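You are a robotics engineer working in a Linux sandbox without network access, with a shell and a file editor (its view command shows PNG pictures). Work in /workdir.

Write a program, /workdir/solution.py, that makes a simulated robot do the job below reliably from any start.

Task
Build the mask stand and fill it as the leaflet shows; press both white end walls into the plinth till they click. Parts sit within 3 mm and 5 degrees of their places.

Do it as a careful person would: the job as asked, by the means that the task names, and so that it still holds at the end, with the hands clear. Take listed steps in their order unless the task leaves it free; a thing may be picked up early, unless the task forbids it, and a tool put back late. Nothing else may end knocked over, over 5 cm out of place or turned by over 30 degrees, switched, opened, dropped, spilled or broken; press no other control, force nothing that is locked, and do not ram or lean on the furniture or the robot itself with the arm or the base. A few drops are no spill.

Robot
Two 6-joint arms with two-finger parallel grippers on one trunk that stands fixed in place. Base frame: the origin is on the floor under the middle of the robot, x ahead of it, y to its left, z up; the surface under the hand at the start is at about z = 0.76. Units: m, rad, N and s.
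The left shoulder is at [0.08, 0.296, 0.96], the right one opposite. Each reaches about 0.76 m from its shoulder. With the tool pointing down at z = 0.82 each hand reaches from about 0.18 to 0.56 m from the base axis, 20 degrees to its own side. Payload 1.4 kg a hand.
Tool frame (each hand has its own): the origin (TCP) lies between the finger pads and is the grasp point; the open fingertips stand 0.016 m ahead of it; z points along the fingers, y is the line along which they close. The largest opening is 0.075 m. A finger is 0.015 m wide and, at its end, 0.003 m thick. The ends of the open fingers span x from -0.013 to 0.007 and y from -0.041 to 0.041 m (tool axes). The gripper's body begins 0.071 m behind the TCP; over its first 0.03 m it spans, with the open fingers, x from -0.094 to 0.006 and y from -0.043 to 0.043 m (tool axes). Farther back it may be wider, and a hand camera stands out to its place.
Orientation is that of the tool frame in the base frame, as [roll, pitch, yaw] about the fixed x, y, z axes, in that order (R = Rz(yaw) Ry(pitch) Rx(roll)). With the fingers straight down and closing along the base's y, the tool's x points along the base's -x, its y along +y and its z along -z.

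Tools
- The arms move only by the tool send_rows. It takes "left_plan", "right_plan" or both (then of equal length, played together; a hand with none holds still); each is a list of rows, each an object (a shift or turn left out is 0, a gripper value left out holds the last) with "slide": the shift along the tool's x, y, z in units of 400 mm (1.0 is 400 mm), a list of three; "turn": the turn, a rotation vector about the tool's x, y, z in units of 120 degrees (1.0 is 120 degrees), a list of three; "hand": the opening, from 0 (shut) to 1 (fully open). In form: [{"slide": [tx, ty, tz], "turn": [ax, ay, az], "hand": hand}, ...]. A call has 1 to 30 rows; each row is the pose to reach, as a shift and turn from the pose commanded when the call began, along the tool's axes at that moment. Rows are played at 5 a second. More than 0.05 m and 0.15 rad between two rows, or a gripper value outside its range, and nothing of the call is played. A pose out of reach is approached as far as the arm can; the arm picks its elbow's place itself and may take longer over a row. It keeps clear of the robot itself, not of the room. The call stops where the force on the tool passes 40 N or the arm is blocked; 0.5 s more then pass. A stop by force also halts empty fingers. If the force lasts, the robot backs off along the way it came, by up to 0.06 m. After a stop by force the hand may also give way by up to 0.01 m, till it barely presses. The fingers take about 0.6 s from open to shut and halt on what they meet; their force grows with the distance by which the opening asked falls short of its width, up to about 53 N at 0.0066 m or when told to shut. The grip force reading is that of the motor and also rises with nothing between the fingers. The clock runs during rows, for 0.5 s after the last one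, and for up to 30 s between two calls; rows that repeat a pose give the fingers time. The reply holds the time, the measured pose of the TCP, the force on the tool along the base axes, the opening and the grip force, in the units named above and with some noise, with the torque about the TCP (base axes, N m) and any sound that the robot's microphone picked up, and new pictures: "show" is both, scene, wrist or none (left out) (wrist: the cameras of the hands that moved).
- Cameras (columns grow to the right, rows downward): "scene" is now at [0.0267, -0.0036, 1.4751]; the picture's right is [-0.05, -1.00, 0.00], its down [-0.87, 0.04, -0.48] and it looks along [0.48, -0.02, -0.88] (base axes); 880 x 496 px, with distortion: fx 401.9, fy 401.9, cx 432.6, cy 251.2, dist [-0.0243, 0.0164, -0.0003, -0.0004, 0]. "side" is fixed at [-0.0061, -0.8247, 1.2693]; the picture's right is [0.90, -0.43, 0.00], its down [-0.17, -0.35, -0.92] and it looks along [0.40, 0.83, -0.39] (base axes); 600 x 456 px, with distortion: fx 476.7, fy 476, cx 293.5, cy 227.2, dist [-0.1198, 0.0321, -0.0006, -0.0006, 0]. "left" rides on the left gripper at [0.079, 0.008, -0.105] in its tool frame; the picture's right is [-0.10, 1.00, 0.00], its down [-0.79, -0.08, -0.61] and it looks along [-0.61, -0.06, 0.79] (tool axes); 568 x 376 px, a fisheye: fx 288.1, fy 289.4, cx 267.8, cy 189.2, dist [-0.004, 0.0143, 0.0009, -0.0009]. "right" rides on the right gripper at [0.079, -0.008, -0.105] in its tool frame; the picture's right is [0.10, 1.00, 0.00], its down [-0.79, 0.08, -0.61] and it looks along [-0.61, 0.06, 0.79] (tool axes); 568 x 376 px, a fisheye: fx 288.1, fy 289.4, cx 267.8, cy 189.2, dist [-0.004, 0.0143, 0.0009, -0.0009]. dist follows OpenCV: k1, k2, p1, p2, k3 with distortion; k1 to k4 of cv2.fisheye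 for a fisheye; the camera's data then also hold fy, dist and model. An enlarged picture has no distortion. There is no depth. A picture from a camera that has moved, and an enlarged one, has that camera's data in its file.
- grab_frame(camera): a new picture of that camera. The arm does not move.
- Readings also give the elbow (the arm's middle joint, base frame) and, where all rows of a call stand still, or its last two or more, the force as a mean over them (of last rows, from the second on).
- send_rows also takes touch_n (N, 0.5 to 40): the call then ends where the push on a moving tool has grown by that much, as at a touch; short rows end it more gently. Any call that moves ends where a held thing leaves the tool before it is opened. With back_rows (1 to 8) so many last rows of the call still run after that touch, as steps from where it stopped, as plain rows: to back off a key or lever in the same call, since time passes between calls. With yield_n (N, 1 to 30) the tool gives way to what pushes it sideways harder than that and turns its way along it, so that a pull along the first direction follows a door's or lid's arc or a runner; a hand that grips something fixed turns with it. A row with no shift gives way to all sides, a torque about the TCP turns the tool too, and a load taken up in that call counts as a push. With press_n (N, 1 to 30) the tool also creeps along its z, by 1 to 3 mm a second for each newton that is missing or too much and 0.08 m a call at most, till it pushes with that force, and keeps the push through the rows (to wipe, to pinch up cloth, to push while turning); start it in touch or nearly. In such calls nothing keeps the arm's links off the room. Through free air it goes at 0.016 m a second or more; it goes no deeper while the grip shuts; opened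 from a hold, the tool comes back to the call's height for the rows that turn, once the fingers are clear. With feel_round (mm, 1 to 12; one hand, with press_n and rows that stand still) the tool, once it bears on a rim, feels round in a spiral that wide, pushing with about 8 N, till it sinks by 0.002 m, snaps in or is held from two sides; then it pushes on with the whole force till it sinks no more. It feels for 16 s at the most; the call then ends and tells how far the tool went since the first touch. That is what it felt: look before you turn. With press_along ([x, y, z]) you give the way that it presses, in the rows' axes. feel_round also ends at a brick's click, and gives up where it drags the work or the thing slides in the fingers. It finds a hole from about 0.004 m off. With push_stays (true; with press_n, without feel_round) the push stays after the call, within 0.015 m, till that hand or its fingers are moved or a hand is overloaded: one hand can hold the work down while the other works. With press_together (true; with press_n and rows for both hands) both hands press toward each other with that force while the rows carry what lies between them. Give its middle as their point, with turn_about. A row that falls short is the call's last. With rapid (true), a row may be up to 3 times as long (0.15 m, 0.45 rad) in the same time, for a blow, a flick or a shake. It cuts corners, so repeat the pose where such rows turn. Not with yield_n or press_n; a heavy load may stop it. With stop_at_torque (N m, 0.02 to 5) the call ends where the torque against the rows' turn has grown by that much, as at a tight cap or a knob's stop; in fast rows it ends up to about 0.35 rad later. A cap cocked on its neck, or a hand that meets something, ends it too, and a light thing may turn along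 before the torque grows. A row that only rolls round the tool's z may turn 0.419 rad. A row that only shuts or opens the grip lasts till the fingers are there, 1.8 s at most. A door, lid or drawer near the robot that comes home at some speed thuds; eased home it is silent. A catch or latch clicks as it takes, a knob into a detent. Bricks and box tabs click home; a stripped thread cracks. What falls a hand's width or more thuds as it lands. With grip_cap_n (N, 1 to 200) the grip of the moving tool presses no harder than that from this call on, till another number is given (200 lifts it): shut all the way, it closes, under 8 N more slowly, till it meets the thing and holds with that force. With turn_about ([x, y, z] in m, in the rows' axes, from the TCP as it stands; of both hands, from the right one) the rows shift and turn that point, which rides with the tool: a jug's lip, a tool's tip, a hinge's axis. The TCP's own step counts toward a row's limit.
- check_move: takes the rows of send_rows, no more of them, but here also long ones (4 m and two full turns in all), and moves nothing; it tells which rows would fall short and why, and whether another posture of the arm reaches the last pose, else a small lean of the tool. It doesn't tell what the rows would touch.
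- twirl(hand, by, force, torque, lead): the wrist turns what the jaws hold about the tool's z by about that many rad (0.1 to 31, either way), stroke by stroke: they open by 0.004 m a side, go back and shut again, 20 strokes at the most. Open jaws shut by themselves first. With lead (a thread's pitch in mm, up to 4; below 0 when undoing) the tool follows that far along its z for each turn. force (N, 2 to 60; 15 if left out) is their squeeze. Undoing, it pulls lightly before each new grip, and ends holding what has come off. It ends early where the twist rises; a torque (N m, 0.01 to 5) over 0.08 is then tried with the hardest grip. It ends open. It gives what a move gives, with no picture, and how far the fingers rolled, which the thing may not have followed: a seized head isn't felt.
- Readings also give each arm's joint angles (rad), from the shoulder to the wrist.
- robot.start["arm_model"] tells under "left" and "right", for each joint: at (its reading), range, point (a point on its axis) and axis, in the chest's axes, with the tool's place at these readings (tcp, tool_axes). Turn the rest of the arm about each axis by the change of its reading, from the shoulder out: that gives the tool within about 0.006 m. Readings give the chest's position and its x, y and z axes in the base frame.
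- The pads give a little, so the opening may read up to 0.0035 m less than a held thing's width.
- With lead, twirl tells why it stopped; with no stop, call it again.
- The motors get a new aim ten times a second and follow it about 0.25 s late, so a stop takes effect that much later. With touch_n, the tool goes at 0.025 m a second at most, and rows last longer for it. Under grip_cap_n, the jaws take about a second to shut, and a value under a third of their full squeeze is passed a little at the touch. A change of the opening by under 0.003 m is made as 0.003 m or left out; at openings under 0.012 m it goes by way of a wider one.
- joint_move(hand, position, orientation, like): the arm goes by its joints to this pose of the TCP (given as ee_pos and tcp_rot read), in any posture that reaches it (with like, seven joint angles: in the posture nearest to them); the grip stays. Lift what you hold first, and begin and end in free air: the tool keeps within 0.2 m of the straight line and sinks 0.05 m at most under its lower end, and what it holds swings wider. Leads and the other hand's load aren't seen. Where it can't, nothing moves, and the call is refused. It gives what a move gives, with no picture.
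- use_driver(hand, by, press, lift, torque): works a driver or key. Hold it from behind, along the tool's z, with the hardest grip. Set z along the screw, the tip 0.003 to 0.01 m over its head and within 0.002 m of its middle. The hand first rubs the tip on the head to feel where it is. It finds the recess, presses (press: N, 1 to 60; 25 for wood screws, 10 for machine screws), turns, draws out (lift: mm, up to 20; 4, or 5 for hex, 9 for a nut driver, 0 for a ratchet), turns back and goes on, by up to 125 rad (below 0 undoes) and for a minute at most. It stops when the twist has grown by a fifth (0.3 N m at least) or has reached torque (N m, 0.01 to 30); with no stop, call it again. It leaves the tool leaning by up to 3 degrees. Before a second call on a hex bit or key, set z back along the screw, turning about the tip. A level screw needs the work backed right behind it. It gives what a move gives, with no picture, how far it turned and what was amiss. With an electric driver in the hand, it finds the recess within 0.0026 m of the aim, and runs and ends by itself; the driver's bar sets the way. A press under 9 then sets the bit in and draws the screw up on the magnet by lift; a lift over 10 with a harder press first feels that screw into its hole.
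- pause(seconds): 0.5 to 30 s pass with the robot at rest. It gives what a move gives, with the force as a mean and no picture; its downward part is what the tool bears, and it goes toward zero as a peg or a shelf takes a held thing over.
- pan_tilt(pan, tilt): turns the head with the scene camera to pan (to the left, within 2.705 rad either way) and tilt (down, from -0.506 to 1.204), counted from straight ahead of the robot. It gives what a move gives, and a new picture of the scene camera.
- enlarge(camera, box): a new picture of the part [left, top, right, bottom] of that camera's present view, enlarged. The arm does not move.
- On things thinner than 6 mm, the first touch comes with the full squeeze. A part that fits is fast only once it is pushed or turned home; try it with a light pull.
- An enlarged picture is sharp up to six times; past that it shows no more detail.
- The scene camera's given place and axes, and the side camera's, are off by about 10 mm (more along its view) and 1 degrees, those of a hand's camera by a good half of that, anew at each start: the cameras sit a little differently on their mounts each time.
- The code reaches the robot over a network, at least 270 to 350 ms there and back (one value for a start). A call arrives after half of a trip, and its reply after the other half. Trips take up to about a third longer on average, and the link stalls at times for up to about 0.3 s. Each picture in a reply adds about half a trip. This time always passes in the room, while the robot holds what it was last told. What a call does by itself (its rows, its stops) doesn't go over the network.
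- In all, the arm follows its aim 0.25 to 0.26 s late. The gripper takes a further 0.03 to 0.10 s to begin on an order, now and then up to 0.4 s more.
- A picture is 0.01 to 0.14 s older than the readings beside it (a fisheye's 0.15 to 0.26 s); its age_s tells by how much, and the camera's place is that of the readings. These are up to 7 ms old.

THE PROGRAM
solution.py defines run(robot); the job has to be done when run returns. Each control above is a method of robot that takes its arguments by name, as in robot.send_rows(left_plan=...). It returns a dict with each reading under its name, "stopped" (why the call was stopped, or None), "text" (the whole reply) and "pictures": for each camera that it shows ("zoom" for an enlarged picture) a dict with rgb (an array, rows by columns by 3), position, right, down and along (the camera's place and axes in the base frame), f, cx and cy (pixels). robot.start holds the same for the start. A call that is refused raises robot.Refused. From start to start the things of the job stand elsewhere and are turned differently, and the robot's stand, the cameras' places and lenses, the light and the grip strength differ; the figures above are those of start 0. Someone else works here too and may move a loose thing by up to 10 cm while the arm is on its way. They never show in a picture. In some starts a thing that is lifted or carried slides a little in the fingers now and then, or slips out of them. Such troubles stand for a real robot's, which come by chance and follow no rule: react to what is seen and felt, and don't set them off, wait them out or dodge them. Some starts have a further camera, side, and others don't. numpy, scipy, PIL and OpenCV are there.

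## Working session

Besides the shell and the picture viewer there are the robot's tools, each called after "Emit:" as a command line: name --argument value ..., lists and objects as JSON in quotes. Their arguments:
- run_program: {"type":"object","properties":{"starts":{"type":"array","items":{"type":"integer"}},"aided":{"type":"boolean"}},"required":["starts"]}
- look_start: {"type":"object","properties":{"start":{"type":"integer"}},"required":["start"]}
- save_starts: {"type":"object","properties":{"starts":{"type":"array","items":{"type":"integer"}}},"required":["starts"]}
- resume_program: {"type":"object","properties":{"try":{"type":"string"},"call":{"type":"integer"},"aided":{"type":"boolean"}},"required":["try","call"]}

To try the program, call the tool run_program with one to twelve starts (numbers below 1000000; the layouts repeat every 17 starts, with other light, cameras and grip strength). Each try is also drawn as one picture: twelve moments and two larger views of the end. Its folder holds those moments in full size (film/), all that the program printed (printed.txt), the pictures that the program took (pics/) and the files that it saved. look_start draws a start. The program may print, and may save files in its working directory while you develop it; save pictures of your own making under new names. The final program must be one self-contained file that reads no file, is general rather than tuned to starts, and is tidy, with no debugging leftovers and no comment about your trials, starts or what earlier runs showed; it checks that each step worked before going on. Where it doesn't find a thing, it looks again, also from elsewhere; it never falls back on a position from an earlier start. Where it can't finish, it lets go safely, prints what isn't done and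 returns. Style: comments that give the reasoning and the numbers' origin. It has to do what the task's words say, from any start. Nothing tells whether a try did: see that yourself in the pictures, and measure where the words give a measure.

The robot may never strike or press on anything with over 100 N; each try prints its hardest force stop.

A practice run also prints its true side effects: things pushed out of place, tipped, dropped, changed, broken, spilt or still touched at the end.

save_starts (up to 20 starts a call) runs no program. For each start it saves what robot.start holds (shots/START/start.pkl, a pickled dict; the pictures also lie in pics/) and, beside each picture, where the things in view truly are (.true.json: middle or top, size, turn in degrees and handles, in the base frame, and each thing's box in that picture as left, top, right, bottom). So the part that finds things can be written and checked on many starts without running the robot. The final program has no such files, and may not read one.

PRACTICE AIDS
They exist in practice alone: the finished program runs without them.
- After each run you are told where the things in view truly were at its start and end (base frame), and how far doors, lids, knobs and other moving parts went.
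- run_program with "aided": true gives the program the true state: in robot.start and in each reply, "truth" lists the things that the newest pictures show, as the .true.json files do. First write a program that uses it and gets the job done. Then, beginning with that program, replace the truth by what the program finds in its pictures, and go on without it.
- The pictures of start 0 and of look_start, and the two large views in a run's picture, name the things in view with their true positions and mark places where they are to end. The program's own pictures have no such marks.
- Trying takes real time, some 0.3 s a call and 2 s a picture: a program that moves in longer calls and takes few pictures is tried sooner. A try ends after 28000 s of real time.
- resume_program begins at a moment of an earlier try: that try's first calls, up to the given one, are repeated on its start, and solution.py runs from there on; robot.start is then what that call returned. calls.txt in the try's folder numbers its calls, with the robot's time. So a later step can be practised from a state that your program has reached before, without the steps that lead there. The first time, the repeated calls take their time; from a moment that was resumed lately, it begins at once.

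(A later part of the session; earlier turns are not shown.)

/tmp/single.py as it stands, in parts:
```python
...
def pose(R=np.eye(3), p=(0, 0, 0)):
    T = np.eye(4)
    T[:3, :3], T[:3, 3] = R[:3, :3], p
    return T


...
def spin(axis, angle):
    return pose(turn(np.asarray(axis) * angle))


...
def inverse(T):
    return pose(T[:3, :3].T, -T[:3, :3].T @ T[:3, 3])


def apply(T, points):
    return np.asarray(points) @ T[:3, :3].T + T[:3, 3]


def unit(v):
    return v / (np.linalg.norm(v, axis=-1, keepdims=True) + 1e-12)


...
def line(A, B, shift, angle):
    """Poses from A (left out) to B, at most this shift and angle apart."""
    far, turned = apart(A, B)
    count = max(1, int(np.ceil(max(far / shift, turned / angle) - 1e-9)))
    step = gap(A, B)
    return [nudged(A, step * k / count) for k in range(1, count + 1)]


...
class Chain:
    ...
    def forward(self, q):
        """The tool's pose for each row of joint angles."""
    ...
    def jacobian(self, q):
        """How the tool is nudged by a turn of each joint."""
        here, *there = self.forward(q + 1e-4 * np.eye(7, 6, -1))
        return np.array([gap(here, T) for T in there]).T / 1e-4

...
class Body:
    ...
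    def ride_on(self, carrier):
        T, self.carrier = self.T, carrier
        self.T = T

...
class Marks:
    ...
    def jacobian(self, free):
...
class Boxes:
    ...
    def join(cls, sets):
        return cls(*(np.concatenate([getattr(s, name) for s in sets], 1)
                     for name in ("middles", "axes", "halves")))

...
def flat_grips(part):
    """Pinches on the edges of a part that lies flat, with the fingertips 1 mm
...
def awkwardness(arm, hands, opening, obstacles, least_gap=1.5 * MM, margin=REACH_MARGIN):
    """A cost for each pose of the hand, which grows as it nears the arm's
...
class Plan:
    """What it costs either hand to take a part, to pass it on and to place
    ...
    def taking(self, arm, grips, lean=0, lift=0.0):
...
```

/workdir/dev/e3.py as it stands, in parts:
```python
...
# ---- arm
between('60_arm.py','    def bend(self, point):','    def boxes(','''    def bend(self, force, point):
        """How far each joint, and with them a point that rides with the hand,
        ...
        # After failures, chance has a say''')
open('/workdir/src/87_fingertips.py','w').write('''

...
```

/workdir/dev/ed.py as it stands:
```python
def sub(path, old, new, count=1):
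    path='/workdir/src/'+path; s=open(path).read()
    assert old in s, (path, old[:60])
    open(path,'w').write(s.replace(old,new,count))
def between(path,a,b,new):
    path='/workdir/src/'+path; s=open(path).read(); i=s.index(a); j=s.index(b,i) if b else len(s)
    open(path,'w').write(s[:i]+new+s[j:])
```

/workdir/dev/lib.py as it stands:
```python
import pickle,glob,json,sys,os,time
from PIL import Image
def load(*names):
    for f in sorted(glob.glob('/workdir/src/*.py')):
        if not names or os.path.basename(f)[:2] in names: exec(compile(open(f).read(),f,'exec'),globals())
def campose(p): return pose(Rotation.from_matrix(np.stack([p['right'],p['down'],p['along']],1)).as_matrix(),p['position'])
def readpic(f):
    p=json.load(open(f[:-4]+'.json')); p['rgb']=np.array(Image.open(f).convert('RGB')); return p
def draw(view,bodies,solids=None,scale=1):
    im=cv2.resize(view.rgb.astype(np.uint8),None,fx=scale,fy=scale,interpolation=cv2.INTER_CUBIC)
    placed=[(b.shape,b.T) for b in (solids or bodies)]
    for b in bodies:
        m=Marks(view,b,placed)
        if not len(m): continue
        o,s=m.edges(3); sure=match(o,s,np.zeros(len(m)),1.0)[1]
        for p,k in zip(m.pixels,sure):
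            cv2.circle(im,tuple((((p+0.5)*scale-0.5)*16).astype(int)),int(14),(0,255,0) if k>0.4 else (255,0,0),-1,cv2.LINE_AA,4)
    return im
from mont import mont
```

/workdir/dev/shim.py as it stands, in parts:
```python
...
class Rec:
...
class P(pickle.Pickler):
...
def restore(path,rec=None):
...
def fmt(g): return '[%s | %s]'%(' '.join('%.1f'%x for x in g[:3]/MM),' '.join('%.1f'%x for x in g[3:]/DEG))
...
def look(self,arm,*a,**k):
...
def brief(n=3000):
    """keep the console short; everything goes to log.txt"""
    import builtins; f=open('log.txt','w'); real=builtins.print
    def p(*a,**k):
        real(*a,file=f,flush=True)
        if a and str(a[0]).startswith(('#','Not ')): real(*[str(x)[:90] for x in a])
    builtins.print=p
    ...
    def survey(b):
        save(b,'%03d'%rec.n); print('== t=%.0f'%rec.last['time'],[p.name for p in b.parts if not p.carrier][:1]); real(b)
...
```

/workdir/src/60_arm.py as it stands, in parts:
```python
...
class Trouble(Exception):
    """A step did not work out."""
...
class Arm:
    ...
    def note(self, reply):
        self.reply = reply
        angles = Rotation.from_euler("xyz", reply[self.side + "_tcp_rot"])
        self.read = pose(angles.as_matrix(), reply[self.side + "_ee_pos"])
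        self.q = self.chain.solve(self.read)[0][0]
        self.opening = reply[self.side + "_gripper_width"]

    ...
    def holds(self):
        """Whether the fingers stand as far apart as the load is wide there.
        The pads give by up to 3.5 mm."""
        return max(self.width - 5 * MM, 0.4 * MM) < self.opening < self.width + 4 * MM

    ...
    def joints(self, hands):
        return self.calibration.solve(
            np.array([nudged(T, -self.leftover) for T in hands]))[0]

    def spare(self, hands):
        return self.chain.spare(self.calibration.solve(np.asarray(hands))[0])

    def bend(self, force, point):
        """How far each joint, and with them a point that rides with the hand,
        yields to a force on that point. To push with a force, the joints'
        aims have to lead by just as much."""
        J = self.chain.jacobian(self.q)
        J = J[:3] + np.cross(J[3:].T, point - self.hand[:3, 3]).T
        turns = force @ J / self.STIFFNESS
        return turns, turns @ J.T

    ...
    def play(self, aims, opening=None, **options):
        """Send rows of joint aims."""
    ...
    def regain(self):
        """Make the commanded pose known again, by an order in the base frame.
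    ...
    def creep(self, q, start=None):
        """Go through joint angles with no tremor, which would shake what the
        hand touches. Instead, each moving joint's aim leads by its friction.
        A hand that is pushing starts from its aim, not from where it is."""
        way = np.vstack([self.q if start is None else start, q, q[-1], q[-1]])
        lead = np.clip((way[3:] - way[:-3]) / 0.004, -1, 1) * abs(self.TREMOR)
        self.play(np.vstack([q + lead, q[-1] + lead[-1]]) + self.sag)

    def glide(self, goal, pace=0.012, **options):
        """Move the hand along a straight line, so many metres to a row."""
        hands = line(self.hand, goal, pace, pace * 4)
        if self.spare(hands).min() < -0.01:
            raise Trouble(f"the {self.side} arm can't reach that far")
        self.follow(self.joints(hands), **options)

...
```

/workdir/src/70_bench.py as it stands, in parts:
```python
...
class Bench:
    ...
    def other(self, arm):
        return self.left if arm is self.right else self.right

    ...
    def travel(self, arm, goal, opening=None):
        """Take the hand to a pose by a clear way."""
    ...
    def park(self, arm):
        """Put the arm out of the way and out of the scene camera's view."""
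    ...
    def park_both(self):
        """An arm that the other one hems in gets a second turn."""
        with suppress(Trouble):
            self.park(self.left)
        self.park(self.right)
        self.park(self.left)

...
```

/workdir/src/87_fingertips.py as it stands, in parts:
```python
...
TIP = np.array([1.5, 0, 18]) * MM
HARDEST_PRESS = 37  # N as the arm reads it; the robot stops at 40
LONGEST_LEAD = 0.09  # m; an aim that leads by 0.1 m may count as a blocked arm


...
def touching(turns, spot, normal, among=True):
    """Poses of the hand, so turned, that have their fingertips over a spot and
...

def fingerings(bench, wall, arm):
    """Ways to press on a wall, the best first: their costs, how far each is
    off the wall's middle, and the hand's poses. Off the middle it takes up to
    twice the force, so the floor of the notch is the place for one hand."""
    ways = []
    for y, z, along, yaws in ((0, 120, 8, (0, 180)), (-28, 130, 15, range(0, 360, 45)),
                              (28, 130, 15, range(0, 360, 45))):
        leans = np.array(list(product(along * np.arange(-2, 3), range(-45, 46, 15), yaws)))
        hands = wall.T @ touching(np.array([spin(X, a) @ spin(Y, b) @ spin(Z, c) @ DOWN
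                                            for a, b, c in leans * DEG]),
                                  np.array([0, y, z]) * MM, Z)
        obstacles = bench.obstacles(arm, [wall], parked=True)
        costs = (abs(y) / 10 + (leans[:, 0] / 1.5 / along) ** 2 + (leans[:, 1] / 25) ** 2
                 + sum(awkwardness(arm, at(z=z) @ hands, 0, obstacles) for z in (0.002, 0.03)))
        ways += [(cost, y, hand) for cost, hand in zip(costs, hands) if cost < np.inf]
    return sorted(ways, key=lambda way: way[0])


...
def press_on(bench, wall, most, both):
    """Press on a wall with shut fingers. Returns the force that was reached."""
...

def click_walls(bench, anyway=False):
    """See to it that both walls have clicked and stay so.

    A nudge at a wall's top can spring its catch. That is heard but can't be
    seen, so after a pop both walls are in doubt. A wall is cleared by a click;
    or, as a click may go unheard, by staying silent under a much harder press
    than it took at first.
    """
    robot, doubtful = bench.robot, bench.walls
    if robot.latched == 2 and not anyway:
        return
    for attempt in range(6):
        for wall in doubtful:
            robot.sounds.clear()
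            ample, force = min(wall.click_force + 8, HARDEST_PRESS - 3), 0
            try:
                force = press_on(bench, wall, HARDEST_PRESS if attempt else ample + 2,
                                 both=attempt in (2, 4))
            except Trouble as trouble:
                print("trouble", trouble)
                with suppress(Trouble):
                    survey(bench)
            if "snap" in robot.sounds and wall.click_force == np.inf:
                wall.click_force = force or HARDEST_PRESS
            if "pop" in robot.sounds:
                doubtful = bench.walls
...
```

Emit:
resume_program --try "045_start117" --call 122

```text
start 117: the program ran to its end; ended at 675 s after 115 calls; force stops 0; side effects: none; picture: runs/048_start117/film.png
truly, at the start (base frame, m): green panel middle [0.4, 0.317, 0.794], turned -90.0 degrees; orange panel middle [0.455, 0.317, 0.8], turned -90.0 degrees; blue panel middle [0.51, 0.317, 0.806], turned -90.0 degrees; yellow mask bundle middle [0.708, 0.13, 0.789], turned -90.0 degrees; blue mask bundle middle [0.654, 0.405, 0.817], turned -85.0 degrees; header rail middle [0.535, -0.258, 0.793], turned -14.0 degrees; grooved end wall middle [0.455, -0.11, 0.836], turned -90.0 degrees; grooved end wall middle [0.455, -0.195, 0.836], turned -90.0 degrees; mask stand plinth middle [0.475, 0.07, 0.782], turned -90.0 degrees; wet wipe pack middle [0.434, 0.588, 0.785], turned -40.0 degrees; grey parts board middle [0.515, 0.08, 0.773], turned -90.0 degrees; kitchen scale tare button middle [0.654, -0.455, 0.779], slid to -0.0 (shut 0.0, open 0.002); travel wipe sachet middle [0.453, 0.638, 0.815], turned -78.0 degrees; packing card middle [0.6, -0.61, 0.76], turned -86.0 degrees
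truly, at the end (base frame, m): green panel middle [0.4, 0.317, 0.794], turned -90.0 degrees; orange panel middle [0.455, 0.317, 0.8], turned -90.0 degrees; blue panel middle [0.51, 0.317, 0.806], turned -90.0 degrees; yellow mask bundle middle [0.667, 0.131, 0.813], turned -90.0 degrees; blue mask bundle middle [0.654, 0.405, 0.817], turned -85.0 degrees; header rail middle [0.535, -0.258, 0.793], turned -14.0 degrees; grooved end wall middle [0.473, -0.028, 0.844], turned -90.0 degrees; grooved end wall middle [0.473, 0.168, 0.844], turned -90.0 degrees; wet wipe pack middle [0.434, 0.588, 0.785], turned -40.0 degrees; travel wipe sachet middle [0.453, 0.638, 0.815], turned -78.0 degrees; wet wipe pack middle [0.514, 0.659, 0.785], turned -37.0 degrees; travel wipe sachet middle [0.383, 0.766, 0.766], turned -126.0 degrees; wet wipe pack middle [0.602, 0.609, 0.836], turned -7.0 degrees; travel wipe sachet middle [0.403, 0.797, 0.778], turned -114.0 degrees
truly, parts that move: kitchen scale tare button slides from 0 (shut) to 2 (open) mm: -0 at the start, -0 to -0 on the way, -0 at the end
# both
# 10.62308806327049 []
# right wall 23.16139028642279 ['snap', 'pop', 'snap']
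# left wall 0 ['snap', 'pop', 'snap']
# left wall 13.581605207043827 ['snap', 'pop', 'snap']
# right wall 25.12588306905849 ['snap', 'pop', 'snap', 'pop', 'snap']
# ['pop', 'snap', 'pop', 'snap'] 2
```

```bash
cd /workdir/runs; grep -v "^[0-9]\|\] look\|^cand\|checkpoint" 048_start117/log.txt | awk '/^push/{printf "%s%s/%s%s ",substr($2,1,1),$3,$4,substr($5,1,1); next}{print}' | cut -c1-260
```

```text
# both
touch left [  0.   -28.   131.42] [-0.26  0.   -0.97] [ 3.73 -1.6   1.33]
touch right [ -0.    28.   131.91] [ 0.5  -0.43 -0.75] [0.68 0.57 1.83]
l12/11F   [102] stopped in row 5 (right hand): the arm was blocked (hand on something outside); the commanded pose is now the measured one
again left wall 2 10.62308806327049
# 10.62308806327049 []
touch left [  0.    -0.   122.75] [-0.5   0.   -0.87] [ 1.35 -1.35 -0.79]
l12/12F l16/16T l20/19T   [122] heard: snap
l24/23T   [123] heard: pop
  [124] heard: snap
again right wall 1 23.16139028642279
# right wall 23.16139028642279 ['snap', 'pop', 'snap']
touch right [  0.    28.   132.18] [ 0.5  -0.22 -0.84] [1.42 2.79 0.65]
  [134] stopped in row 5 (right hand): the arm was blocked (hand on something outside); the commanded pose is now the measured one
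again left wall 1 0
# left wall 0 ['snap', 'pop', 'snap']
touch right [  0.    28.   132.18] [ 0.5  -0.22 -0.84] [0.83 2.   0.47]
r12/14T   [146] stopped in row 5 (right hand): the arm was blocked (hand on something outside); the commanded pose is now the measured one
again left wall 1 13.581605207043827
# left wall 13.581605207043827 ['snap', 'pop', 'snap']
  [158] heard: pop
touch left [  0.     0.   122.75] [-0.5   0.   -0.87] [ 0.37 -0.58  0.05]
l12/12F l16/16T l20/20T   [162] heard: snap
l24/25T again right wall 1 25.12588306905849
# right wall 25.12588306905849 ['snap', 'pop', 'snap', 'pop', 'snap']
touch left [  0.  -0. 120.] [-0.  0. -1.] [ 1.86 -0.85  1.81]
l12/11F l16/14F l20/18F l24/21T l28/26T l32/30T   [179] heard: snap
l36/34T again left wall 1 34.07080861969671
  [188] heard: pop
touch left [  0.     0.   122.75] [-0.5   0.   -0.87] [-0.81 -0.69 -0.06]
l12/11F l16/13T   [191] heard: snap
l20/18T   [192] heard: pop
  [193] heard: snap
again right wall 1 17.700564962734948
# ['pop', 'snap', 'pop', 'snap'] 2
```

```bash
cd /workdir/runs; grep -B1 "^touch right" 045_start105/log.txt | sed -n 1,12p | cut -c1-190; cd ../dev; cat > t49.py <<'E'
from shim import *
import glob
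for d in sorted(glob.glob('/workdir/runs/045_*')):
    b=restore(sorted(glob.glob(d+'/cp_*.pkl'))[-1])
    for a in b.arms: print(d[-3:],a.side[0],'offs',a.calibration.offsets/DEG,'tool',fmt(gap(at(),a.calibration.tool)))
E
python3 t49.py
```

```text
109 r c q [ 0.72  0.57  1.33  1.22  1.59 -0.85] move [  1   5  68 -74   1   1] err [ -1  -6 -10   7  -1   0] sag [ 1 -1 -4  1 -1  3] [1.0 0.8 4.5 | 0.4 -0.3 -0.0] 
touch right [ -0.   0. 120.] [ 0. -0. -1.] [1.02 0.87 1.48]
--
197 r c q [ 1.11  0.64  1.24  0.88  1.69 -1.3 ] move [  1   6  28 -29   2   1] err [ 0 -4 -8  7 -2  1] sag [-1 -3 -1  3  0  1] [-0.2 0.7 4.1 | 0.3 -0.0 0.0] 
touch right [  0.   -28.   130.93] [-0.26  0.25 -0.93] [-0.17  0.81  1.09]
--
211 r c q [ 0.72  0.58  1.33  1.22  1.58 -0.86] move [  3  10  59 -70   2   4] err [ 1 -5 -9  5  0 -2] sag [ 1 -2 -3  2  0  2] [0.9 1.4 4.2 | 0.4 -0.4 0.2] 
touch right [ -0.   0. 120.] [ 0. -0. -1.] [0.89 1.45 1.13]
--
226 r c q [ 0.87  0.76  1.03  0.91  1.25 -0.63] move [  0  -3  77 -75   1   0] err [-1 -6 -3  3 -1  1] sag [ 0 -1  2 -5  0  1] [0.2 -0.0 3.7 | 0.3 -0.1 -0.0] 
touch right [  0.    -0.   122.75] [-0.5   0.   -0.87] [0.17 0.05 0.65]
--
103 l offs [-0.02  0.33 -0.4  -2.65 -1.96 -1.32] tool [1.8 0.7 -2.8 | -0.2 -0.9 0.0]
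103 r offs [0.03 1.03 0.1  6.37 0.19 0.84] tool [1.4 0.6 -2.1 | -0.3 -1.0 -0.1]
104 l offs [ 0.43  0.85 -0.46 -0.26  1.62  1.15] tool [3.1 -0.1 0.1 | -0.2 -0.5 -0.2]
104 r offs [-0.08  0.49  0.8   0.15  0.31 -2.71] tool [1.0 -0.3 -3.7 | -0.3 -0.8 -0.6]
105 l offs [ 0.09  0.63 -0.23  0.43  0.19  3.46] tool [0.6 -0.1 -3.3 | -0.3 -1.1 -0.8]
105 r offs [-0.5   1.    0.26  0.51 -1.    0.16] tool [0.9 0.1 -4.8 | 0.0 -1.0 -0.0]
108 l offs [-0.59  0.71 -0.42  1.61  0.54 -2.37] tool [3.0 0.8 -3.4 | 0.1 -1.1 0.3]
108 r offs [-0.05  0.26 -0.15 -1.9  -0.34  4.37] tool [2.1 0.8 -3.4 | 0.0 -1.0 0.8]
109 l offs [-0.43  0.64  0.08 -1.57  0.16  0.08] tool [1.4 0.2 -3.8 | -0.2 -0.8 -0.1]
109 r offs [-0.9   0.36  0.61  3.68 -2.11  1.22] tool [1.2 0.4 -2.2 | -0.1 -1.1 0.1]
111 l offs [-0.63  0.66 -0.34  2.49 -1.21 -1.56] tool [0.6 0.3 -2.9 | -0.6 -0.8 0.3]
111 r offs [-0.44  0.27  0.11  1.36 -1.09  1.9 ] tool [1.6 0.0 -4.6 | -0.2 -0.8 0.5]
112 l offs [-0.58  1.04 -1.16  5.31 -2.25 -6.94] tool [1.2 1.0 -2.7 | -0.4 -1.0 1.3]
112 r offs [-1.11  0.54 -0.04  1.84  0.92  5.44] tool [1.5 1.4 -3.4 | -0.1 -0.8 0.8]
113 l offs [-0.6   0.23  0.43  0.85  1.33  7.52] tool [1.2 -1.2 -4.7 | -0.3 -1.1 -1.4]
113 r offs [ 0.16  0.79  0.11 -0.66 -0.71  0.  ] tool [0.8 0.1 -4.3 | 0.1 -1.3 -0.0]
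115 l offs [-0.53  0.95 -0.22  1.32  1.01  1.25] tool [1.5 -0.2 -4.0 | 0.0 -0.7 -0.2]
115 r offs [-0.01  0.31 -0.1  -1.02  1.18 -2.26] tool [1.6 -0.9 -1.7 | -0.0 -1.6 -0.2]
116 l offs [-0.62  0.53  0.17  2.71 -1.    0.92] tool [1.9 -0.0 -2.1 | -0.3 -0.9 -0.2]
116 r offs [-0.16  0.58 -0.35  0.1   0.76 -3.09] tool [1.0 -0.9 -1.0 | -0.1 -1.3 -0.4]
117 l offs [-0.23  0.22  0.06  3.1   0.29  0.93] tool [-0.6 0.9 -0.4 | 0.0 -0.7 -0.6]
117 r offs [-0.17  0.89 -0.53 -5.69  1.2  -2.19] tool [0.6 0.3 -1.8 | -0.1 -1.7 -0.7]
134 l offs [-0.66  1.01 -0.75  4.3  -0.07  1.41] tool [0.7 0.1 -4.0 | -0.0 -0.7 -0.4]
134 r offs [ 0.25  0.82 -0.1  -6.5   1.53 -2.41] tool [1.4 0.6 -2.2 | -0.4 -1.2 -0.9]
```

```bash
cd /workdir/dev; cat > t50.py <<'E'
from shim import *
b=restore('/workdir/runs/045_start117/cp_081.pkl')
for arm in b.arms:
  for q in ([0.72,0.58,1.33,1.22,1.58,-0.86],[0.21,0.54,1.39,1.14,1.55,1.74]):
    arm.q=np.array(q); t,g=arm.bend(-Z,apply(arm.hand,TIP)); print(arm.side,t*40e3,g*40e3, arm.chain.forward(arm.q)[0][:3,2])
E
python3 t50.py; grep -n -B2 -A12 "^touch right" /workdir/runs/045_start105/log.txt | sed -n 48,75p | cut -c1-150
```

```text
left [  -0.    184.    111.66 -110.8  -144.53    2.75] [ -28.48  -10.48 -100.94] [ 0.01 -0.   -1.  ]
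left [ -0.   205.54 137.67  99.49 193.28 -12.25] [ -67.94   50.65 -134.25] [ 0.07 -0.04 -1.  ]
right [   0.    185.54  113.2   -98.68 -145.5     2.64] [ -31.36    8.2  -102.21] [ 0.01  0.   -1.  ]
right [  0.   206.98 139.12 110.82 189.76 -11.76] [ -71.35  -50.65 -136.49] [ 0.07  0.04 -1.  ]
249-226 r c q [ 0.87  0.76  1.03  0.91  1.25 -0.63] move [  0  -3  77 -75   1   0] err [-1 -6 -3  3 -1  1] sag [ 0 -1  2 -5  0  1] [0.2 -0.0 3.7 | 0.3
250:touch right [  0.    -0.   122.75] [-0.5   0.   -0.87] [0.17 0.05 0.65]
251-push right 12 11
252-push right 16 17
253-push right 20 18
254-push right 22 22
255-233 r c q [ 0.87  0.77  0.92  1.01  1.25 -0.63] move [   0    8 -112  105    2    0] err [ 0 -5  4 -5  0  1] sag [ 0 -1  2 -5  0  1] [0.2 0.5 1.8 
256-again left wall 1 None
257-234 r f q [ 0.72  0.57  1.24  1.32  1.59 -0.86] move [-154 -193  314  315  335 -236] err [ 1  1  4 -5  3 -2] sag [ 0 -2  0 -2 -1  2] [0.3 0.4 -1.3
258-236 r 1789 0.88 0 0.71998 0.57463 1.23899 1.31904 1.58761 -0.86385 -0.00152 -1.00000 -0.00215 0.36928 -1.00000 0.00153 -0.00018 -0.07912 0.00018 0
259-  [236] look r d[0.2 0.6 1.0 | -0.0 0.0 -0.1] all:1789/0.88 plinth:284/0.89 rightwa:477/0.89  0.8s
260-237 r f q [ 0.72  0.57  1.28  1.28  1.59 -0.85] move [ -2  -4  42 -37  -2   8] err [-1  2  3 -1  1  5] sag [ 0 -2 -1 -2 -2  0] [-0.2 -0.9 -1.3 | -
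261-238 r f q [ 0.72  0.57  1.29  1.27  1.59 -0.85] move [ 1 -2 -3  1 -1 -5] err [ 1 -1  5 -7  2  4] sag [ 0 -2 -4  1 -2 -2] [0.2 0.3 -1.0 | 0.0 -0.2 
262-239 r c q [ 0.72  0.57  1.34  1.22  1.59 -0.85] move [  0   8  59 -65  -2  -3] err [-1 -6 -8  5  1  2] sag [ 0 -2 -4  1 -2 -2] [1.0 0.4 4.2 | 0.3 
263:touch right [ -0.   0. 120.] [ 0. -0. -1.] [0.96 0.42 1.16]
264-push right 12 11
265-push right 16 15
266-push right 20 19
267-push right 24 22
268-push right 28 25
269-push right 32 28
270-push right 36 31
271-push right 40 34
272-  [248] stopped in row 5 (right hand): the arm was blocked (hand on something outside); the commanded pose is now the measured one
273-push right 44 1
274-251 r c q [ 0.72  0.57  1.25  1.31  1.59 -0.85] move [ -1  -6 -89  88  -3  -1] err [-1  4  3  0  0 -1] sag [ 0 -2 -4  1 -2 -2] [-0.4 -0.8 -2.1 | -
275-again right wall 1 None
--
```

```bash
cd /workdir/dev; cat > press3.py <<'E'
import sys; sys.path.insert(0,'/workdir/dev')
import shim; from shim import *
def run(robot):
    brief(); rec=Rec(robot); b=restore('/workdir/runs/045_start117/cp_081.pkl',rec)
    for a in b.arms: a.load=None; a.note(robot.start); a.regain()
    w=b.walls[1]; w.ride_on(b.plinth); w.local=w.place
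    a=b.left; a.creep(a.joints(line(a.hand,at(z=.03)@a.hand,.005,.01)))
    survey(b)
    def probe(bench,arms,most):
        arm=arms[0]; rest=arm.q+arm.sag; turns,give=arm.bend(-Z,apply(arm.hand,TIP))
        for mode in (0,1):
            lead=felt=0
            while felt<35:
                new=lead+(4 if lead else 6); opt={}
                if mode: opt=dict(press_n=float(np.clip((felt+new-lead-2)*-unit(give)[2],1,30)),press_along=(unit(give)@arm.order[:3,:3]).tolist())
                try: arm.play(rest+np.outer(np.linspace(lead,new,4)[[1,2,3,3,3,3]],turns),**opt)
                except Trouble as t: print('X',mode,new,str(t)[25:]); lead=0; break
                lead=new; felt=np.linalg.norm(arm.reply[arm.side+'_contact_force']); g=gap(arm.read,arm.order)
                print('X',mode,lead,'%.0f'%felt,((rest+lead*turns-arm.q)*1e3).round().astype(int),'%.0f mm %.2f'%(np.linalg.norm(g[:3])/MM,np.linalg.norm(g[3:])),(g[:3]/MM).round())
            if lead: arm.play(rest+np.outer(np.linspace(lead,0,5)[1:],turns))
            arm.regain(); arm.play(np.array([rest]*3))
        return 0
    lib.press_down=probe
    for arm,w in ((b.right,b.walls[1]),(b.left,b.walls[1]),(b.right,b.walls[0])):
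        lib.choose_fingers=lambda bench,wall,both:{arm:fingerings(bench,wall,arm)[0][2]}
        print('X',arm.side,w.name)
        try: press_on(b,w,37,False)
        except Trouble as t: print('X',t)
    b.park_both()
E
cp press3.py ../solution.py
```

```text
(no output)
```

Emit:
resume_program --try "045_start117" --call 122

```text
start 117: the program ran to its end; ended at 581 s after 85 calls; force stops 0; side effects: none; picture: runs/049_start117/film.png
truly, at the start (base frame, m): green panel middle [0.4, 0.317, 0.794], turned -90.0 degrees; orange panel middle [0.455, 0.317, 0.8], turned -90.0 degrees; blue panel middle [0.51, 0.317, 0.806], turned -90.0 degrees; yellow mask bundle middle [0.708, 0.13, 0.789], turned -90.0 degrees; blue mask bundle middle [0.654, 0.405, 0.817], turned -85.0 degrees; header rail middle [0.535, -0.258, 0.793], turned -14.0 degrees; grooved end wall middle [0.455, -0.11, 0.836], turned -90.0 degrees; grooved end wall middle [0.455, -0.195, 0.836], turned -90.0 degrees; mask stand plinth middle [0.475, 0.07, 0.782], turned -90.0 degrees; wet wipe pack middle [0.434, 0.588, 0.785], turned -40.0 degrees; grey parts board middle [0.515, 0.08, 0.773], turned -90.0 degrees; kitchen scale tare button middle [0.654, -0.455, 0.779], slid to -0.0 (shut 0.0, open 0.002); travel wipe sachet middle [0.453, 0.638, 0.815], turned -78.0 degrees; packing card middle [0.6, -0.61, 0.76], turned -86.0 degrees
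truly, at the end (base frame, m): green panel middle [0.4, 0.317, 0.794], turned -90.0 degrees; orange panel middle [0.455, 0.317, 0.8], turned -90.0 degrees; blue panel middle [0.51, 0.317, 0.806], turned -90.0 degrees; yellow mask bundle middle [0.667, 0.131, 0.813], turned -90.0 degrees; blue mask bundle middle [0.654, 0.405, 0.817], turned -85.0 degrees; header rail middle [0.535, -0.258, 0.793], turned -14.0 degrees; grooved end wall middle [0.473, -0.028, 0.844], turned -90.0 degrees; grooved end wall middle [0.473, 0.168, 0.845], turned -90.0 degrees; wet wipe pack middle [0.434, 0.588, 0.785], turned -40.0 degrees; travel wipe sachet middle [0.453, 0.638, 0.815], turned -78.0 degrees; wet wipe pack middle [0.514, 0.659, 0.785], turned -37.0 degrees; travel wipe sachet middle [0.383, 0.766, 0.766], turned -126.0 degrees; wet wipe pack middle [0.602, 0.609, 0.836], turned -7.0 degrees; travel wipe sachet middle [0.403, 0.797, 0.778], turned -114.0 degrees; packing card middle [0.6, -0.61, 0.76], turned -86.0 degrees
truly, parts that move: kitchen scale tare button slides from 0 (shut) to 2 (open) mm: -0 at the start, -0 to -0 on the way, -0 at the end
```

```bash
cd /workdir/runs; grep "^X\|^touch\|heard" 049_start117/log.txt | cut -c1-130
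```

```text
X right right wall
touch right [  0.     0.   123.07] [ 0.5  -0.12 -0.86] [1.79 0.58 0.4 ]
X 0 6 5 [ 1 30 25 25 15  5] 26 mm 0.08 [-12.  -8. -22.]
X 0 10 8 [ 2 50 43 47 24  6] 45 mm 0.14 [-22. -15. -36.]
X 0 14 13 [ 1 74 55 64 36  8] 62 mm 0.20 [-30. -22. -50.]
X 0 18 17 [  0 103  59  93  47   6] 79 mm 0.26 [-38. -29. -63.]
X 0 22 20 [  0 126  73 106  60   8] 95 mm 0.31 [-47. -36. -75.]
X 0 26 22 [ -1 140  91 115  71   7] 108 mm 0.36 [-55. -42. -83.]
X 0 30 28 [  0 160 102 135  84   9] 122 mm 0.41 [-64. -50. -91.]
  [102] heard: snap
X 0 34 : stopped in row 6 (right hand): the arm was blocked (hand on something outside); the commanded pose is now the measured on
X 1 6 5 [ 0 36  7 46 15  3] 26 mm 0.09 [-12.  -9. -20.]
X 1 10 9 [ 0 60 20 64 25  4] 43 mm 0.15 [-20. -15. -35.]
X 1 14 14 [-1 85 31 84 38  5] 61 mm 0.21 [-28. -22. -49.]
X 1 18 17 [  0 111  39 107  50   6] 78 mm 0.26 [-37. -29. -62.]
X 1 22 20 [ -1 133  56 119  62   7] 94 mm 0.32 [-46. -36. -74.]
X 1 26 25 [  0 152  59 141  75   9] 105 mm 0.36 [-54. -42. -80.]
X 1 30 29 [  0 178  65 166  87   8] 121 mm 0.42 [-63. -49. -90.]
X 1 34 : stopped in row 3 (right hand): the arm was blocked (hand on something outside); the commanded pose is now the measured on
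X left right wall
touch left [  0.    -0.   122.75] [-0.5   0.   -0.87] [0.18 0.42 0.19]
X 0 6 5 [-8 44  2 50 19 -1] 30 mm 0.10 [ -7.  14. -26.]
X 0 10 10 [-8 69 15 77 33  1] 51 mm 0.17 [-15.  23. -43.]
X 0 14 11 [-7 85 45 89 48  2] 71 mm 0.23 [-24.  31. -59.]
X 0 18 16 [ -9 113  52 123  64   1] 91 mm 0.30 [-33.  42. -74.]
X 0 22 19 [ -7 136  66 150  80   5] 110 mm 0.36 [-43.  51. -87.]
X 0 26 24 [ -9 163  72 181  95   6] 128 mm 0.43 [-52.  61. -99.]
X 0 30 26 [ -8 174  95 204 111   7] 143 mm 0.49 [ -63.   72. -106.]
X 0 34  stopped in row 4 (left hand): the arm was blocked (hand on something outside); the commanded pose is now the measured one
X 1 6 5 [-3 41  3 57 30  1] 31 mm 0.11 [ -9.  14. -26.]
X 1 10 10 [-3 70 10 91 45  4] 52 mm 0.18 [-17.  23. -43.]
X 1 14 14 [ -2 100  13 125  60   6] 72 mm 0.25 [-26.  32. -59.]
X 1 18 17 [ -3 135   6 171  75   6] 92 mm 0.32 [-35.  42. -74.]
X 1 22 21 [ -4 160  13 201  90   7] 109 mm 0.39 [-44.  52. -86.]
X 1 26 26 [ -5 178  35 223 107  10] 128 mm 0.45 [-54.  62. -98.]
X 1 30  stopped in row 6 (left hand): the arm was blocked (hand on something outside); the commanded pose is now the measured one
X right left wall
touch right [  0.    28.   132.18] [ 0.5  -0.22 -0.84] [2.4  3.16 1.49]
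X 0 6 5 [-1 38 26 63 -3 12] 43 mm 0.13 [-15. -18. -37.]
X 0 10 9 [ -5  70  38 104  -5  20] 72 mm 0.22 [-24. -31. -60.]
X 0 14 : stopped in row 6 (right hand): the arm was blocked (hand on something outside); the commanded pose is now the measured on
X 1 6 7 [ -4  61 -26 105  -3  17] 42 mm 0.14 [-13. -19. -36.]
X 1 10 10 [ -7  97 -33 181   0  27] 72 mm 0.25 [-24. -36. -58.]
X 1 14 : stopped in row 6 (right hand): the arm was blocked (hand on something outside); the commanded pose is now the measured on
```

```bash
cd /workdir/dev; python3 - <<'E'
from ed import *
sub('87_fingertips.py','''HARDEST_PRESS = 37  # N as the arm reads it; the robot stops at 40
LONGEST_LEAD = 0.09  # m; an aim that leads by 0.1 m may count as a blocked arm
''','''HARDEST_PRESS = 37  # N as the arm reads it; the robot stops at 40
''')
between('87_fingertips.py','def fingerings(','def click_walls(','''def choose_finger(bench, wall):
    """The free arm that can best press on a wall, and its hand's pose. Off the
    middle it takes up to twice the force, so the notch is the best place."""
    ways = []
    for y, z, along, yaws in ((0, 120, 8, (0, 180)), (-28, 130, 15, range(0, 360, 45)),
                              (28, 130, 15, range(0, 360, 45))):
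        leans = np.array(list(product(along * np.arange(-2, 3), range(-45, 46, 15), yaws)))
        hands = wall.T @ touching(np.array([spin(X, a) @ spin(Y, b) @ spin(Z, c) @ DOWN
                                            for a, b, c in leans * DEG]),
                                  np.array([0, y, z]) * MM, Z)
        for arm in (arm for arm in bench.arms if not arm.load):
            obstacles = bench.obstacles(arm, [wall], parked=True)
            # The farther out an arm has to reach, the softer it is.
            costs = (abs(y) / 10 + (leans[:, 0] / 1.5 / along) ** 2 + (leans[:, 1] / 25) ** 2
                     + np.linalg.norm(wall.T[:2, 3] - arm.chain.shoulder[:2]) / 0.05 + sum(
                         awkwardness(arm, at(z=z) @ hands, 0, obstacles) for z in (0.002, 0.03)))
            ways += [(cost, arm, hand) for cost, hand in zip(costs, hands) if cost < np.inf]
    if not ways:
        raise Trouble(f"no hand can press on the {wall.name}")
    return min(ways, key=lambda way: way[0])[1:]


def press_down(bench, arm, most):
    """Press straight down, 4 N harder each time, till a click is heard or the
    hand reads the most that is allowed. Returns the force that was reached."""
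    rest, (turns, give) = arm.q + arm.sag, arm.bend(-Z, apply(arm.hand, TIP))
    heard = len(bench.robot.sounds)
    # What the aim leads by, in newtons; up to a third of that is lost on the way.
    lead, felt, longest = 0, 0, min(1.5 * most, 0.19 / np.linalg.norm(give))
    while felt < most - 1.5 and lead < longest and "snap" not in bench.robot.sounds[heard:]:
        # A shoulder that trails by 0.19 rad counts as blocked, and is stopped
        # half a second later. So from there on, all the rest comes in one push.
        step = np.inf if (lead + 4) * turns[1] > 0.19 else 4 if lead else 12
        more = min(step, most - felt, longest - lead + 0.1)
        try:
            arm.play(rest + np.outer(lead + more * np.array([0.5, 1, 1, 1, 1]), turns))
        except Trouble:
            arm.regain()
            lead, felt = 0, felt + 0.8 * more
            break
        lead, felt = lead + more, np.linalg.norm(arm.reply[arm.side + "_contact_force"])
        print("push", arm.side, round(lead), round(felt))
    arm.play(rest + np.outer(np.linspace(lead, 0, 5)[1:], turns))
    return felt


def press_on(bench, wall, most):
    """Press on a wall with shut fingers. Returns the force that was reached."""
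    if wall.T is None:
        raise Trouble("the plinth is not to be seen")
    arm, hand = choose_finger(bench, wall)
    spot = inverse(wall.T) @ hand
    bench.park(bench.other(arm))
    bench.travel(arm, at(z=0.025) @ hand, 0)
    bench.look(arm, [bench.plinth, wall], np.vstack([wall.corners, bench.plinth.corners]))
    # The fingers settle 6 mm over the wall's top, and creep down from there.
    hover = at(z=wall.shape.high[2] + 0.006 - apply(spot, TIP)[2]) @ wall.T @ spot
    for allowed in (0.7, 1.0, 1.3):
        arm.glide(hover, 0.005)
        if np.linalg.norm(gap(hover, arm.hand)[:2]) < allowed * MM:
            break
    arm.creep(arm.joints(line(arm.hand, at(z=-0.003) @ wall.T @ spot, 0.002, 0.01)))
    print("touch", arm.side, apply(spot, TIP) / MM, spot[:3, 2], gap(wall.T @ spot, arm.hand)[:3] / MM)
    resting = arm.hand
    force = press_down(bench, arm, most)
    arm.creep(arm.joints(line(resting, at(z=0.025) @ resting, 0.005, 0.01)))
    print("again", wall.name, arm.side[0], force)
    return force


''')
sub('87_fingertips.py','''    for attempt in range(6):
        for wall in doubtful:''','''    # While one hand is full, the other may be too far off to succeed.
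    for attempt in range(2 if any(arm.load for arm in bench.arms) else 6):
        for wall in doubtful:''')
sub('87_fingertips.py','''HARDEST_PRESS if attempt else ample + 2,
                                 both=attempt in (2, 4))''','''HARDEST_PRESS if attempt else ample + 2)''')
sub('87_fingertips.py','ample, force = min(wall.click_force + 8, HARDEST_PRESS - 3), 0','ample, force = min(wall.click_force + 8, HARDEST_PRESS - 4), 0')
sub('87_fingertips.py','else ample + 2)','else ample + 3)')
between('60_arm.py','''        J = self.chain.jacobian(self.q)
        J = J[:3]''','        turns = force @ J','''        q = self.q + self.calibration.offsets
        J, tool = self.chain.jacobian(q), self.calibration.base @ self.chain.forward(q)[0]
        J = J[:3] + np.cross(J[3:].T, point - tool[:3, 3]).T
''')
E
cat > press2.py <<'E'
import sys; sys.path.insert(0,'/workdir/dev')
import shim; from shim import *
def run(robot):
    brief(); rec=Rec(robot); b=restore('/workdir/runs/045_start117/cp_081.pkl',rec)
    for a in b.arms: a.load=None; a.note(robot.start); a.regain()
    w=b.walls[1]; w.ride_on(b.plinth); w.local=w.place
    a=b.left; a.creep(a.joints(line(a.hand,at(z=.03)@a.hand,.005,.01)))
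    survey(b)
    click_walls(b); print('#',b.robot.sounds,b.robot.latched)
    for w in b.walls+b.walls: print('#',w.name,press_on(b,w,37),b.robot.sounds)
    click_walls(b,True); print('#',b.robot.sounds,b.robot.latched)
    b.park_both()
E
cp press2.py ../solution.py
cat > t51.py <<'E'
from shim import *
import glob
for d in sorted(glob.glob('/workdir/runs/045_*')):
    b=restore(sorted(glob.glob(d+'/cp_*.pkl'))[-1])
    for a in b.arms: a.load=None
    out=[]
    for k in (0,1):
      for p in b.parts:
        p.ride_on(b.plinth); p.local=p.place
        if not k and p not in b.walls: p.local=at(z=-.5)
      for w in b.walls:
        arm,h=choose_finger(b,w); s=inverse(w.T)@h; out.append('%s y%.0f %s'%(arm.side[0],apply(s,TIP)[1]/MM,s[:3,2][:2].round(1)))
    print(d[-3:],b.plinth.T[:2,3].round(2),' | '.join(out))
E
python3 t51.py
```

```text
103 [ 0.36 -0.02] l y0 [ 0.3 -0. ] | r y0 [-0. -0.] | l y-28 [-0.   0.3] | r y28 [-0. -0.]
104 [0.42 0.02] l y0 [-0.3  0. ] | r y0 [0.3 0. ] | l y28 [ 0.  -0.3] | r y28 [ 0.  -0.3]
105 [0.37 0.02] l y-0 [-0.  0.] | r y0 [ 0. -0.] | l y-28 [-0.   0.3] | r y28 [ 0. -0.]
108 [ 0.43 -0.02] l y-0 [-0.3  0. ] | r y-0 [ 0. -0.] | l y28 [-0.  -0.3] | r y-28 [0.  0.3]
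109 [ 0.34 -0.03] l y0 [ 0. -0.] | r y-0 [ 0. -0.] | l y-28 [ 0. -0.] | r y28 [ 0. -0.]
111 [ 0.43 -0.13] r y-0 [-0.3  0. ] | r y0 [-0.  0.] | r y-28 [-0.   0.3] | r y-28 [-0.  0.]
112 [ 0.44 -0.1 ] l y0 [-0.3  0. ] | r y0 [0. 0.] | l y28 [ 0.  -0.3] | r y28 [0. 0.]
113 [ 0.48 -0.08] l y-0 [0.3 0. ] | r y-0 [-0.  0.] | l y-28 [-0.   0.3] | r y-28 [-0.   0.3]
115 [0.33 0.01] l y-0 [-0. -0.] | r y0 [-0. -0.] | l y28 [-0. -0.] | r y-28 [-0. -0.]
116 [ 0.33 -0.03] l y0 [-0.  0.] | r y0 [-0.  0.] | l y-28 [-0.  0.] | r y-28 [-0.  0.]
117 [0.49 0.06] l y0 [-0.  0.] | r y0 [ 0.5 -0.1] | l y28 [-0.  -0.3] | r y28 [-0.  -0.3]
134 [0.48 0.08] l y-0 [-0.  0.] | r y-0 [-0.5  0.1] | l y-28 [-0.   0.3] | r y-28 [-0.   0.3]
```

Emit:
resume_program --try "045_start117" --call 122

```text
start 117: the program ran to its end; ended at 738 s after 146 calls; force stops 0; side effects: none; picture: runs/050_start117/film.png
truly, at the start (base frame, m): green panel middle [0.4, 0.317, 0.794], turned -90.0 degrees; orange panel middle [0.455, 0.317, 0.8], turned -90.0 degrees; blue panel middle [0.51, 0.317, 0.806], turned -90.0 degrees; yellow mask bundle middle [0.708, 0.13, 0.789], turned -90.0 degrees; blue mask bundle middle [0.654, 0.405, 0.817], turned -85.0 degrees; header rail middle [0.535, -0.258, 0.793], turned -14.0 degrees; grooved end wall middle [0.455, -0.11, 0.836], turned -90.0 degrees; grooved end wall middle [0.455, -0.195, 0.836], turned -90.0 degrees; mask stand plinth middle [0.475, 0.07, 0.782], turned -90.0 degrees; wet wipe pack middle [0.434, 0.588, 0.785], turned -40.0 degrees; grey parts board middle [0.515, 0.08, 0.773], turned -90.0 degrees; kitchen scale tare button middle [0.654, -0.455, 0.779], slid to -0.0 (shut 0.0, open 0.002); travel wipe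 sachet middle [0.453, 0.638, 0.815], turned -78.0 degrees; packing card middle [0.6, -0.61, 0.76], turned -86.0 degrees
truly, at the end (base frame, m): green panel middle [0.4, 0.317, 0.794], turned -90.0 degrees; orange panel middle [0.455, 0.317, 0.8], turned -90.0 degrees; blue panel middle [0.51, 0.317, 0.806], turned -90.0 degrees; yellow mask bundle middle [0.667, 0.131, 0.813], turned -90.0 degrees; blue mask bundle middle [0.654, 0.405, 0.817], turned -85.0 degrees; header rail middle [0.535, -0.258, 0.793], turned -14.0 degrees; grooved end wall middle [0.474, -0.028, 0.844], turned -90.0 degrees; grooved end wall middle [0.474, 0.168, 0.844], turned -90.0 degrees; wet wipe pack middle [0.434, 0.588, 0.785], turned -40.0 degrees; travel wipe sachet middle [0.453, 0.638, 0.815], turned -78.0 degrees; wet wipe pack middle [0.514, 0.659, 0.785], turned -37.0 degrees; travel wipe sachet middle [0.383, 0.766, 0.766], turned -126.0 degrees; wet wipe pack middle [0.602, 0.609, 0.836], turned -7.0 degrees; travel wipe sachet middle [0.403, 0.797, 0.778], turned -114.0 degrees; packing card middle [0.6, -0.61, 0.76], turned -86.0 degrees
truly, parts that move: kitchen scale tare button slides from 0 (shut) to 2 (open) mm: -0 at the start, -0 to -0 on the way, -0 at the end
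# ['snap'] 2
# left wall 35.75837640941182 ['snap', 'pop', 'snap']
# right wall 28.670495698103878 ['snap', 'pop', 'snap', 'pop', 'snap']
# left wall 35.86051116123915 ['snap', 'pop', 'snap', 'pop', 'snap', 'pop', 'snap']
# right wall 24.24561816081413 ['snap', 'pop', 'snap', 'pop', 'snap', 'pop', 'snap', 'pop', 'snap']
# ['pop', 'snap'] 2
```

```bash
cd /workdir/runs; grep -v "^[0-9]\|\] look\|^cand\|checkpoint" 050_start117/log.txt | awk '/^push/{printf "%s%s/%s%s ",substr($2,1,1),$3,$4,substr($5,1,1); next}{print}' | cut -c1-160; cd ../dev; cat > t52.py <<'E'
from shim import *
import glob
cps=sorted(glob.glob('/workdir/runs/045_start113/cp_*.pkl'))
for c in cps[-3:]:
    b=restore(c); r=b.rail; print(c[-7:],r.T, apply(r.T,r.shape.middle),b.board.T[:3,3],[a.chain.shoulder for a in b.arms],[a.calibration.base[:3,3]/MM for a in b.arms])
p=Plan(b,r)
for g in flat_grips(r):
  for arm in b.arms:
    hands=at(z=.006)@r.T@g.holds
    sp=arm.spare(hands); c=p.taking(arm,g,0,.006); k=sp.argmax()
    print(g.width,arm.side,'spare max %.2f'%sp.max(),'n reach',(sp>REACH_MARGIN).sum(),'n fin',np.isfinite(c).sum(),g.holds[k][:3,3]/MM)
E
python3 t52.py
```

```text
touch left [  0.   0. 120.] [-0.  0. -1.] [ 0.61 -0.87  1.95]
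l12/10 l16/14 l20/18 l24/21 l28/25 l32/26   [100] heard: snap
l36/28 again left wall l 28.407921430474282
touch right [  0.     0.   123.07] [ 0.5  -0.12 -0.86] [1.74 0.75 1.86]
r12/11 r16/15 r20/19   [114] heard: snap
r24/23 again right wall r 22.928366710256533
# ['snap'] 2
touch left [  0.  -0. 120.] [-0.  0. -1.] [-0.25 -0.53  1.34]
l12/10 l16/13 l20/19 l24/22 l28/26 l32/27 l36/31   [133] heard: pop
  [133] stopped in row 4 (left hand): the arm was blocked (hand on something outside); the commanded pose is now the measured one
  [134] heard: snap
again left wall l 35.75837640941182
# left wall 35.75837640941182 ['snap', 'pop', 'snap']
touch right [  0.     0.   123.07] [ 0.5  -0.12 -0.86] [0.5  0.04 2.5 ]
r12/8 r16/14 r20/18 r24/23 r28/25   [149] heard: pop
  [149] stopped in row 5 (right hand): the arm was blocked (hand on something outside); the commanded pose is now the measured one
  [150] heard: snap
again right wall r 28.670495698103878
# right wall 28.670495698103878 ['snap', 'pop', 'snap', 'pop', 'snap']
touch left [  0.   0. 120.] [-0.  0. -1.] [-0.14 -0.19  1.67]
l12/11 l16/14 l20/17 l24/22 l28/25 l32/28 l36/31   [169] stopped in row 4 (left hand): the arm was blocked (hand on something outside); the commanded pose is no
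  [170] heard: pop
  [171] heard: snap
again left wall l 35.86051116123915
# left wall 35.86051116123915 ['snap', 'pop', 'snap', 'pop', 'snap', 'pop', 'snap']
touch right [  0.    -0.   123.07] [ 0.5  -0.12 -0.86] [0.73 1.62 0.46]
  [183] heard: pop
r12/11 r16/15 r20/20   [186] heard: snap
r24/24 again right wall r 24.24561816081413
# right wall 24.24561816081413 ['snap', 'pop', 'snap', 'pop', 'snap', 'pop', 'snap', 'pop', 'snap']
touch left [  0.   0. 120.] [-0.  0. -1.] [-0.75  0.76  1.69]
l12/11 l16/14 l20/18 l24/21 l28/23 l32/28 l36/32 l40/35 again left wall l 35.03726587506508
touch right [  0.     0.   123.07] [ 0.5  -0.12 -0.86] [-0.12 -0.35  0.2 ]
r12/14 r16/15 r20/21 r24/23 r28/28   [222] heard: pop
  [222] stopped in row 5 (right hand): the arm was blocked (hand on something outside); the commanded pose is now the measured one
  [223] heard: snap
again right wall r 31.521686139484594
# ['pop', 'snap'] 2
541.pkl [[-0.13 -0.29  0.95  0.69]
 [-0.    0.96  0.29 -0.18]
 [-0.99  0.04 -0.13  0.78]
 [ 0.    0.    0.    1.  ]] [ 0.71 -0.18  0.77] [ 0.52 -0.07  0.77] [array([0.08, 0.29, 0.96]), array([ 0.08, -0.31,  0.96])] [array([17.55,  3.42, -3.64]), array([16.89, -9.2 , -0.74])]
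546.pkl [[-0.13 -0.28  0.95  0.69]
 [-0.    0.96  0.29 -0.18]
 [-0.99  0.04 -0.13  0.78]
 [ 0.    0.    0.    1.  ]] [ 0.71 -0.18  0.77] [ 0.52 -0.07  0.77] [array([0.08, 0.29, 0.96]), array([ 0.08, -0.31,  0.96])] [array([17.55,  3.42, -3.64]), array([16.89, -9.2 , -0.74])]
551.pkl [[-0.13 -0.28  0.95  0.69]
 [-0.    0.96  0.29 -0.18]
 [-0.99  0.04 -0.13  0.78]
 [ 0.    0.    0.    1.  ]] [ 0.71 -0.18  0.77] [ 0.52 -0.07  0.77] [array([0.08, 0.29, 0.96]), array([ 0.08, -0.31,  0.96])] [array([17.55,  3.42, -3.64]), array([16.89, -9.2 , -0.74])]
0.044 left spare max -0.22 n reach 0 n fin 0 [ -9.06 -67.02  22.  ]
0.044 right spare max -0.21 n reach 0 n fin 0 [-12.36 -81.24  22.  ]
0.012400000000000001 left spare max -0.22 n reach 0 n fin 0 [ -11.  -111.8    2. ]
0.012400000000000001 right spare max 0.84 n reach 4 n fin 0 [ -9.06 111.8   -6.86]
```

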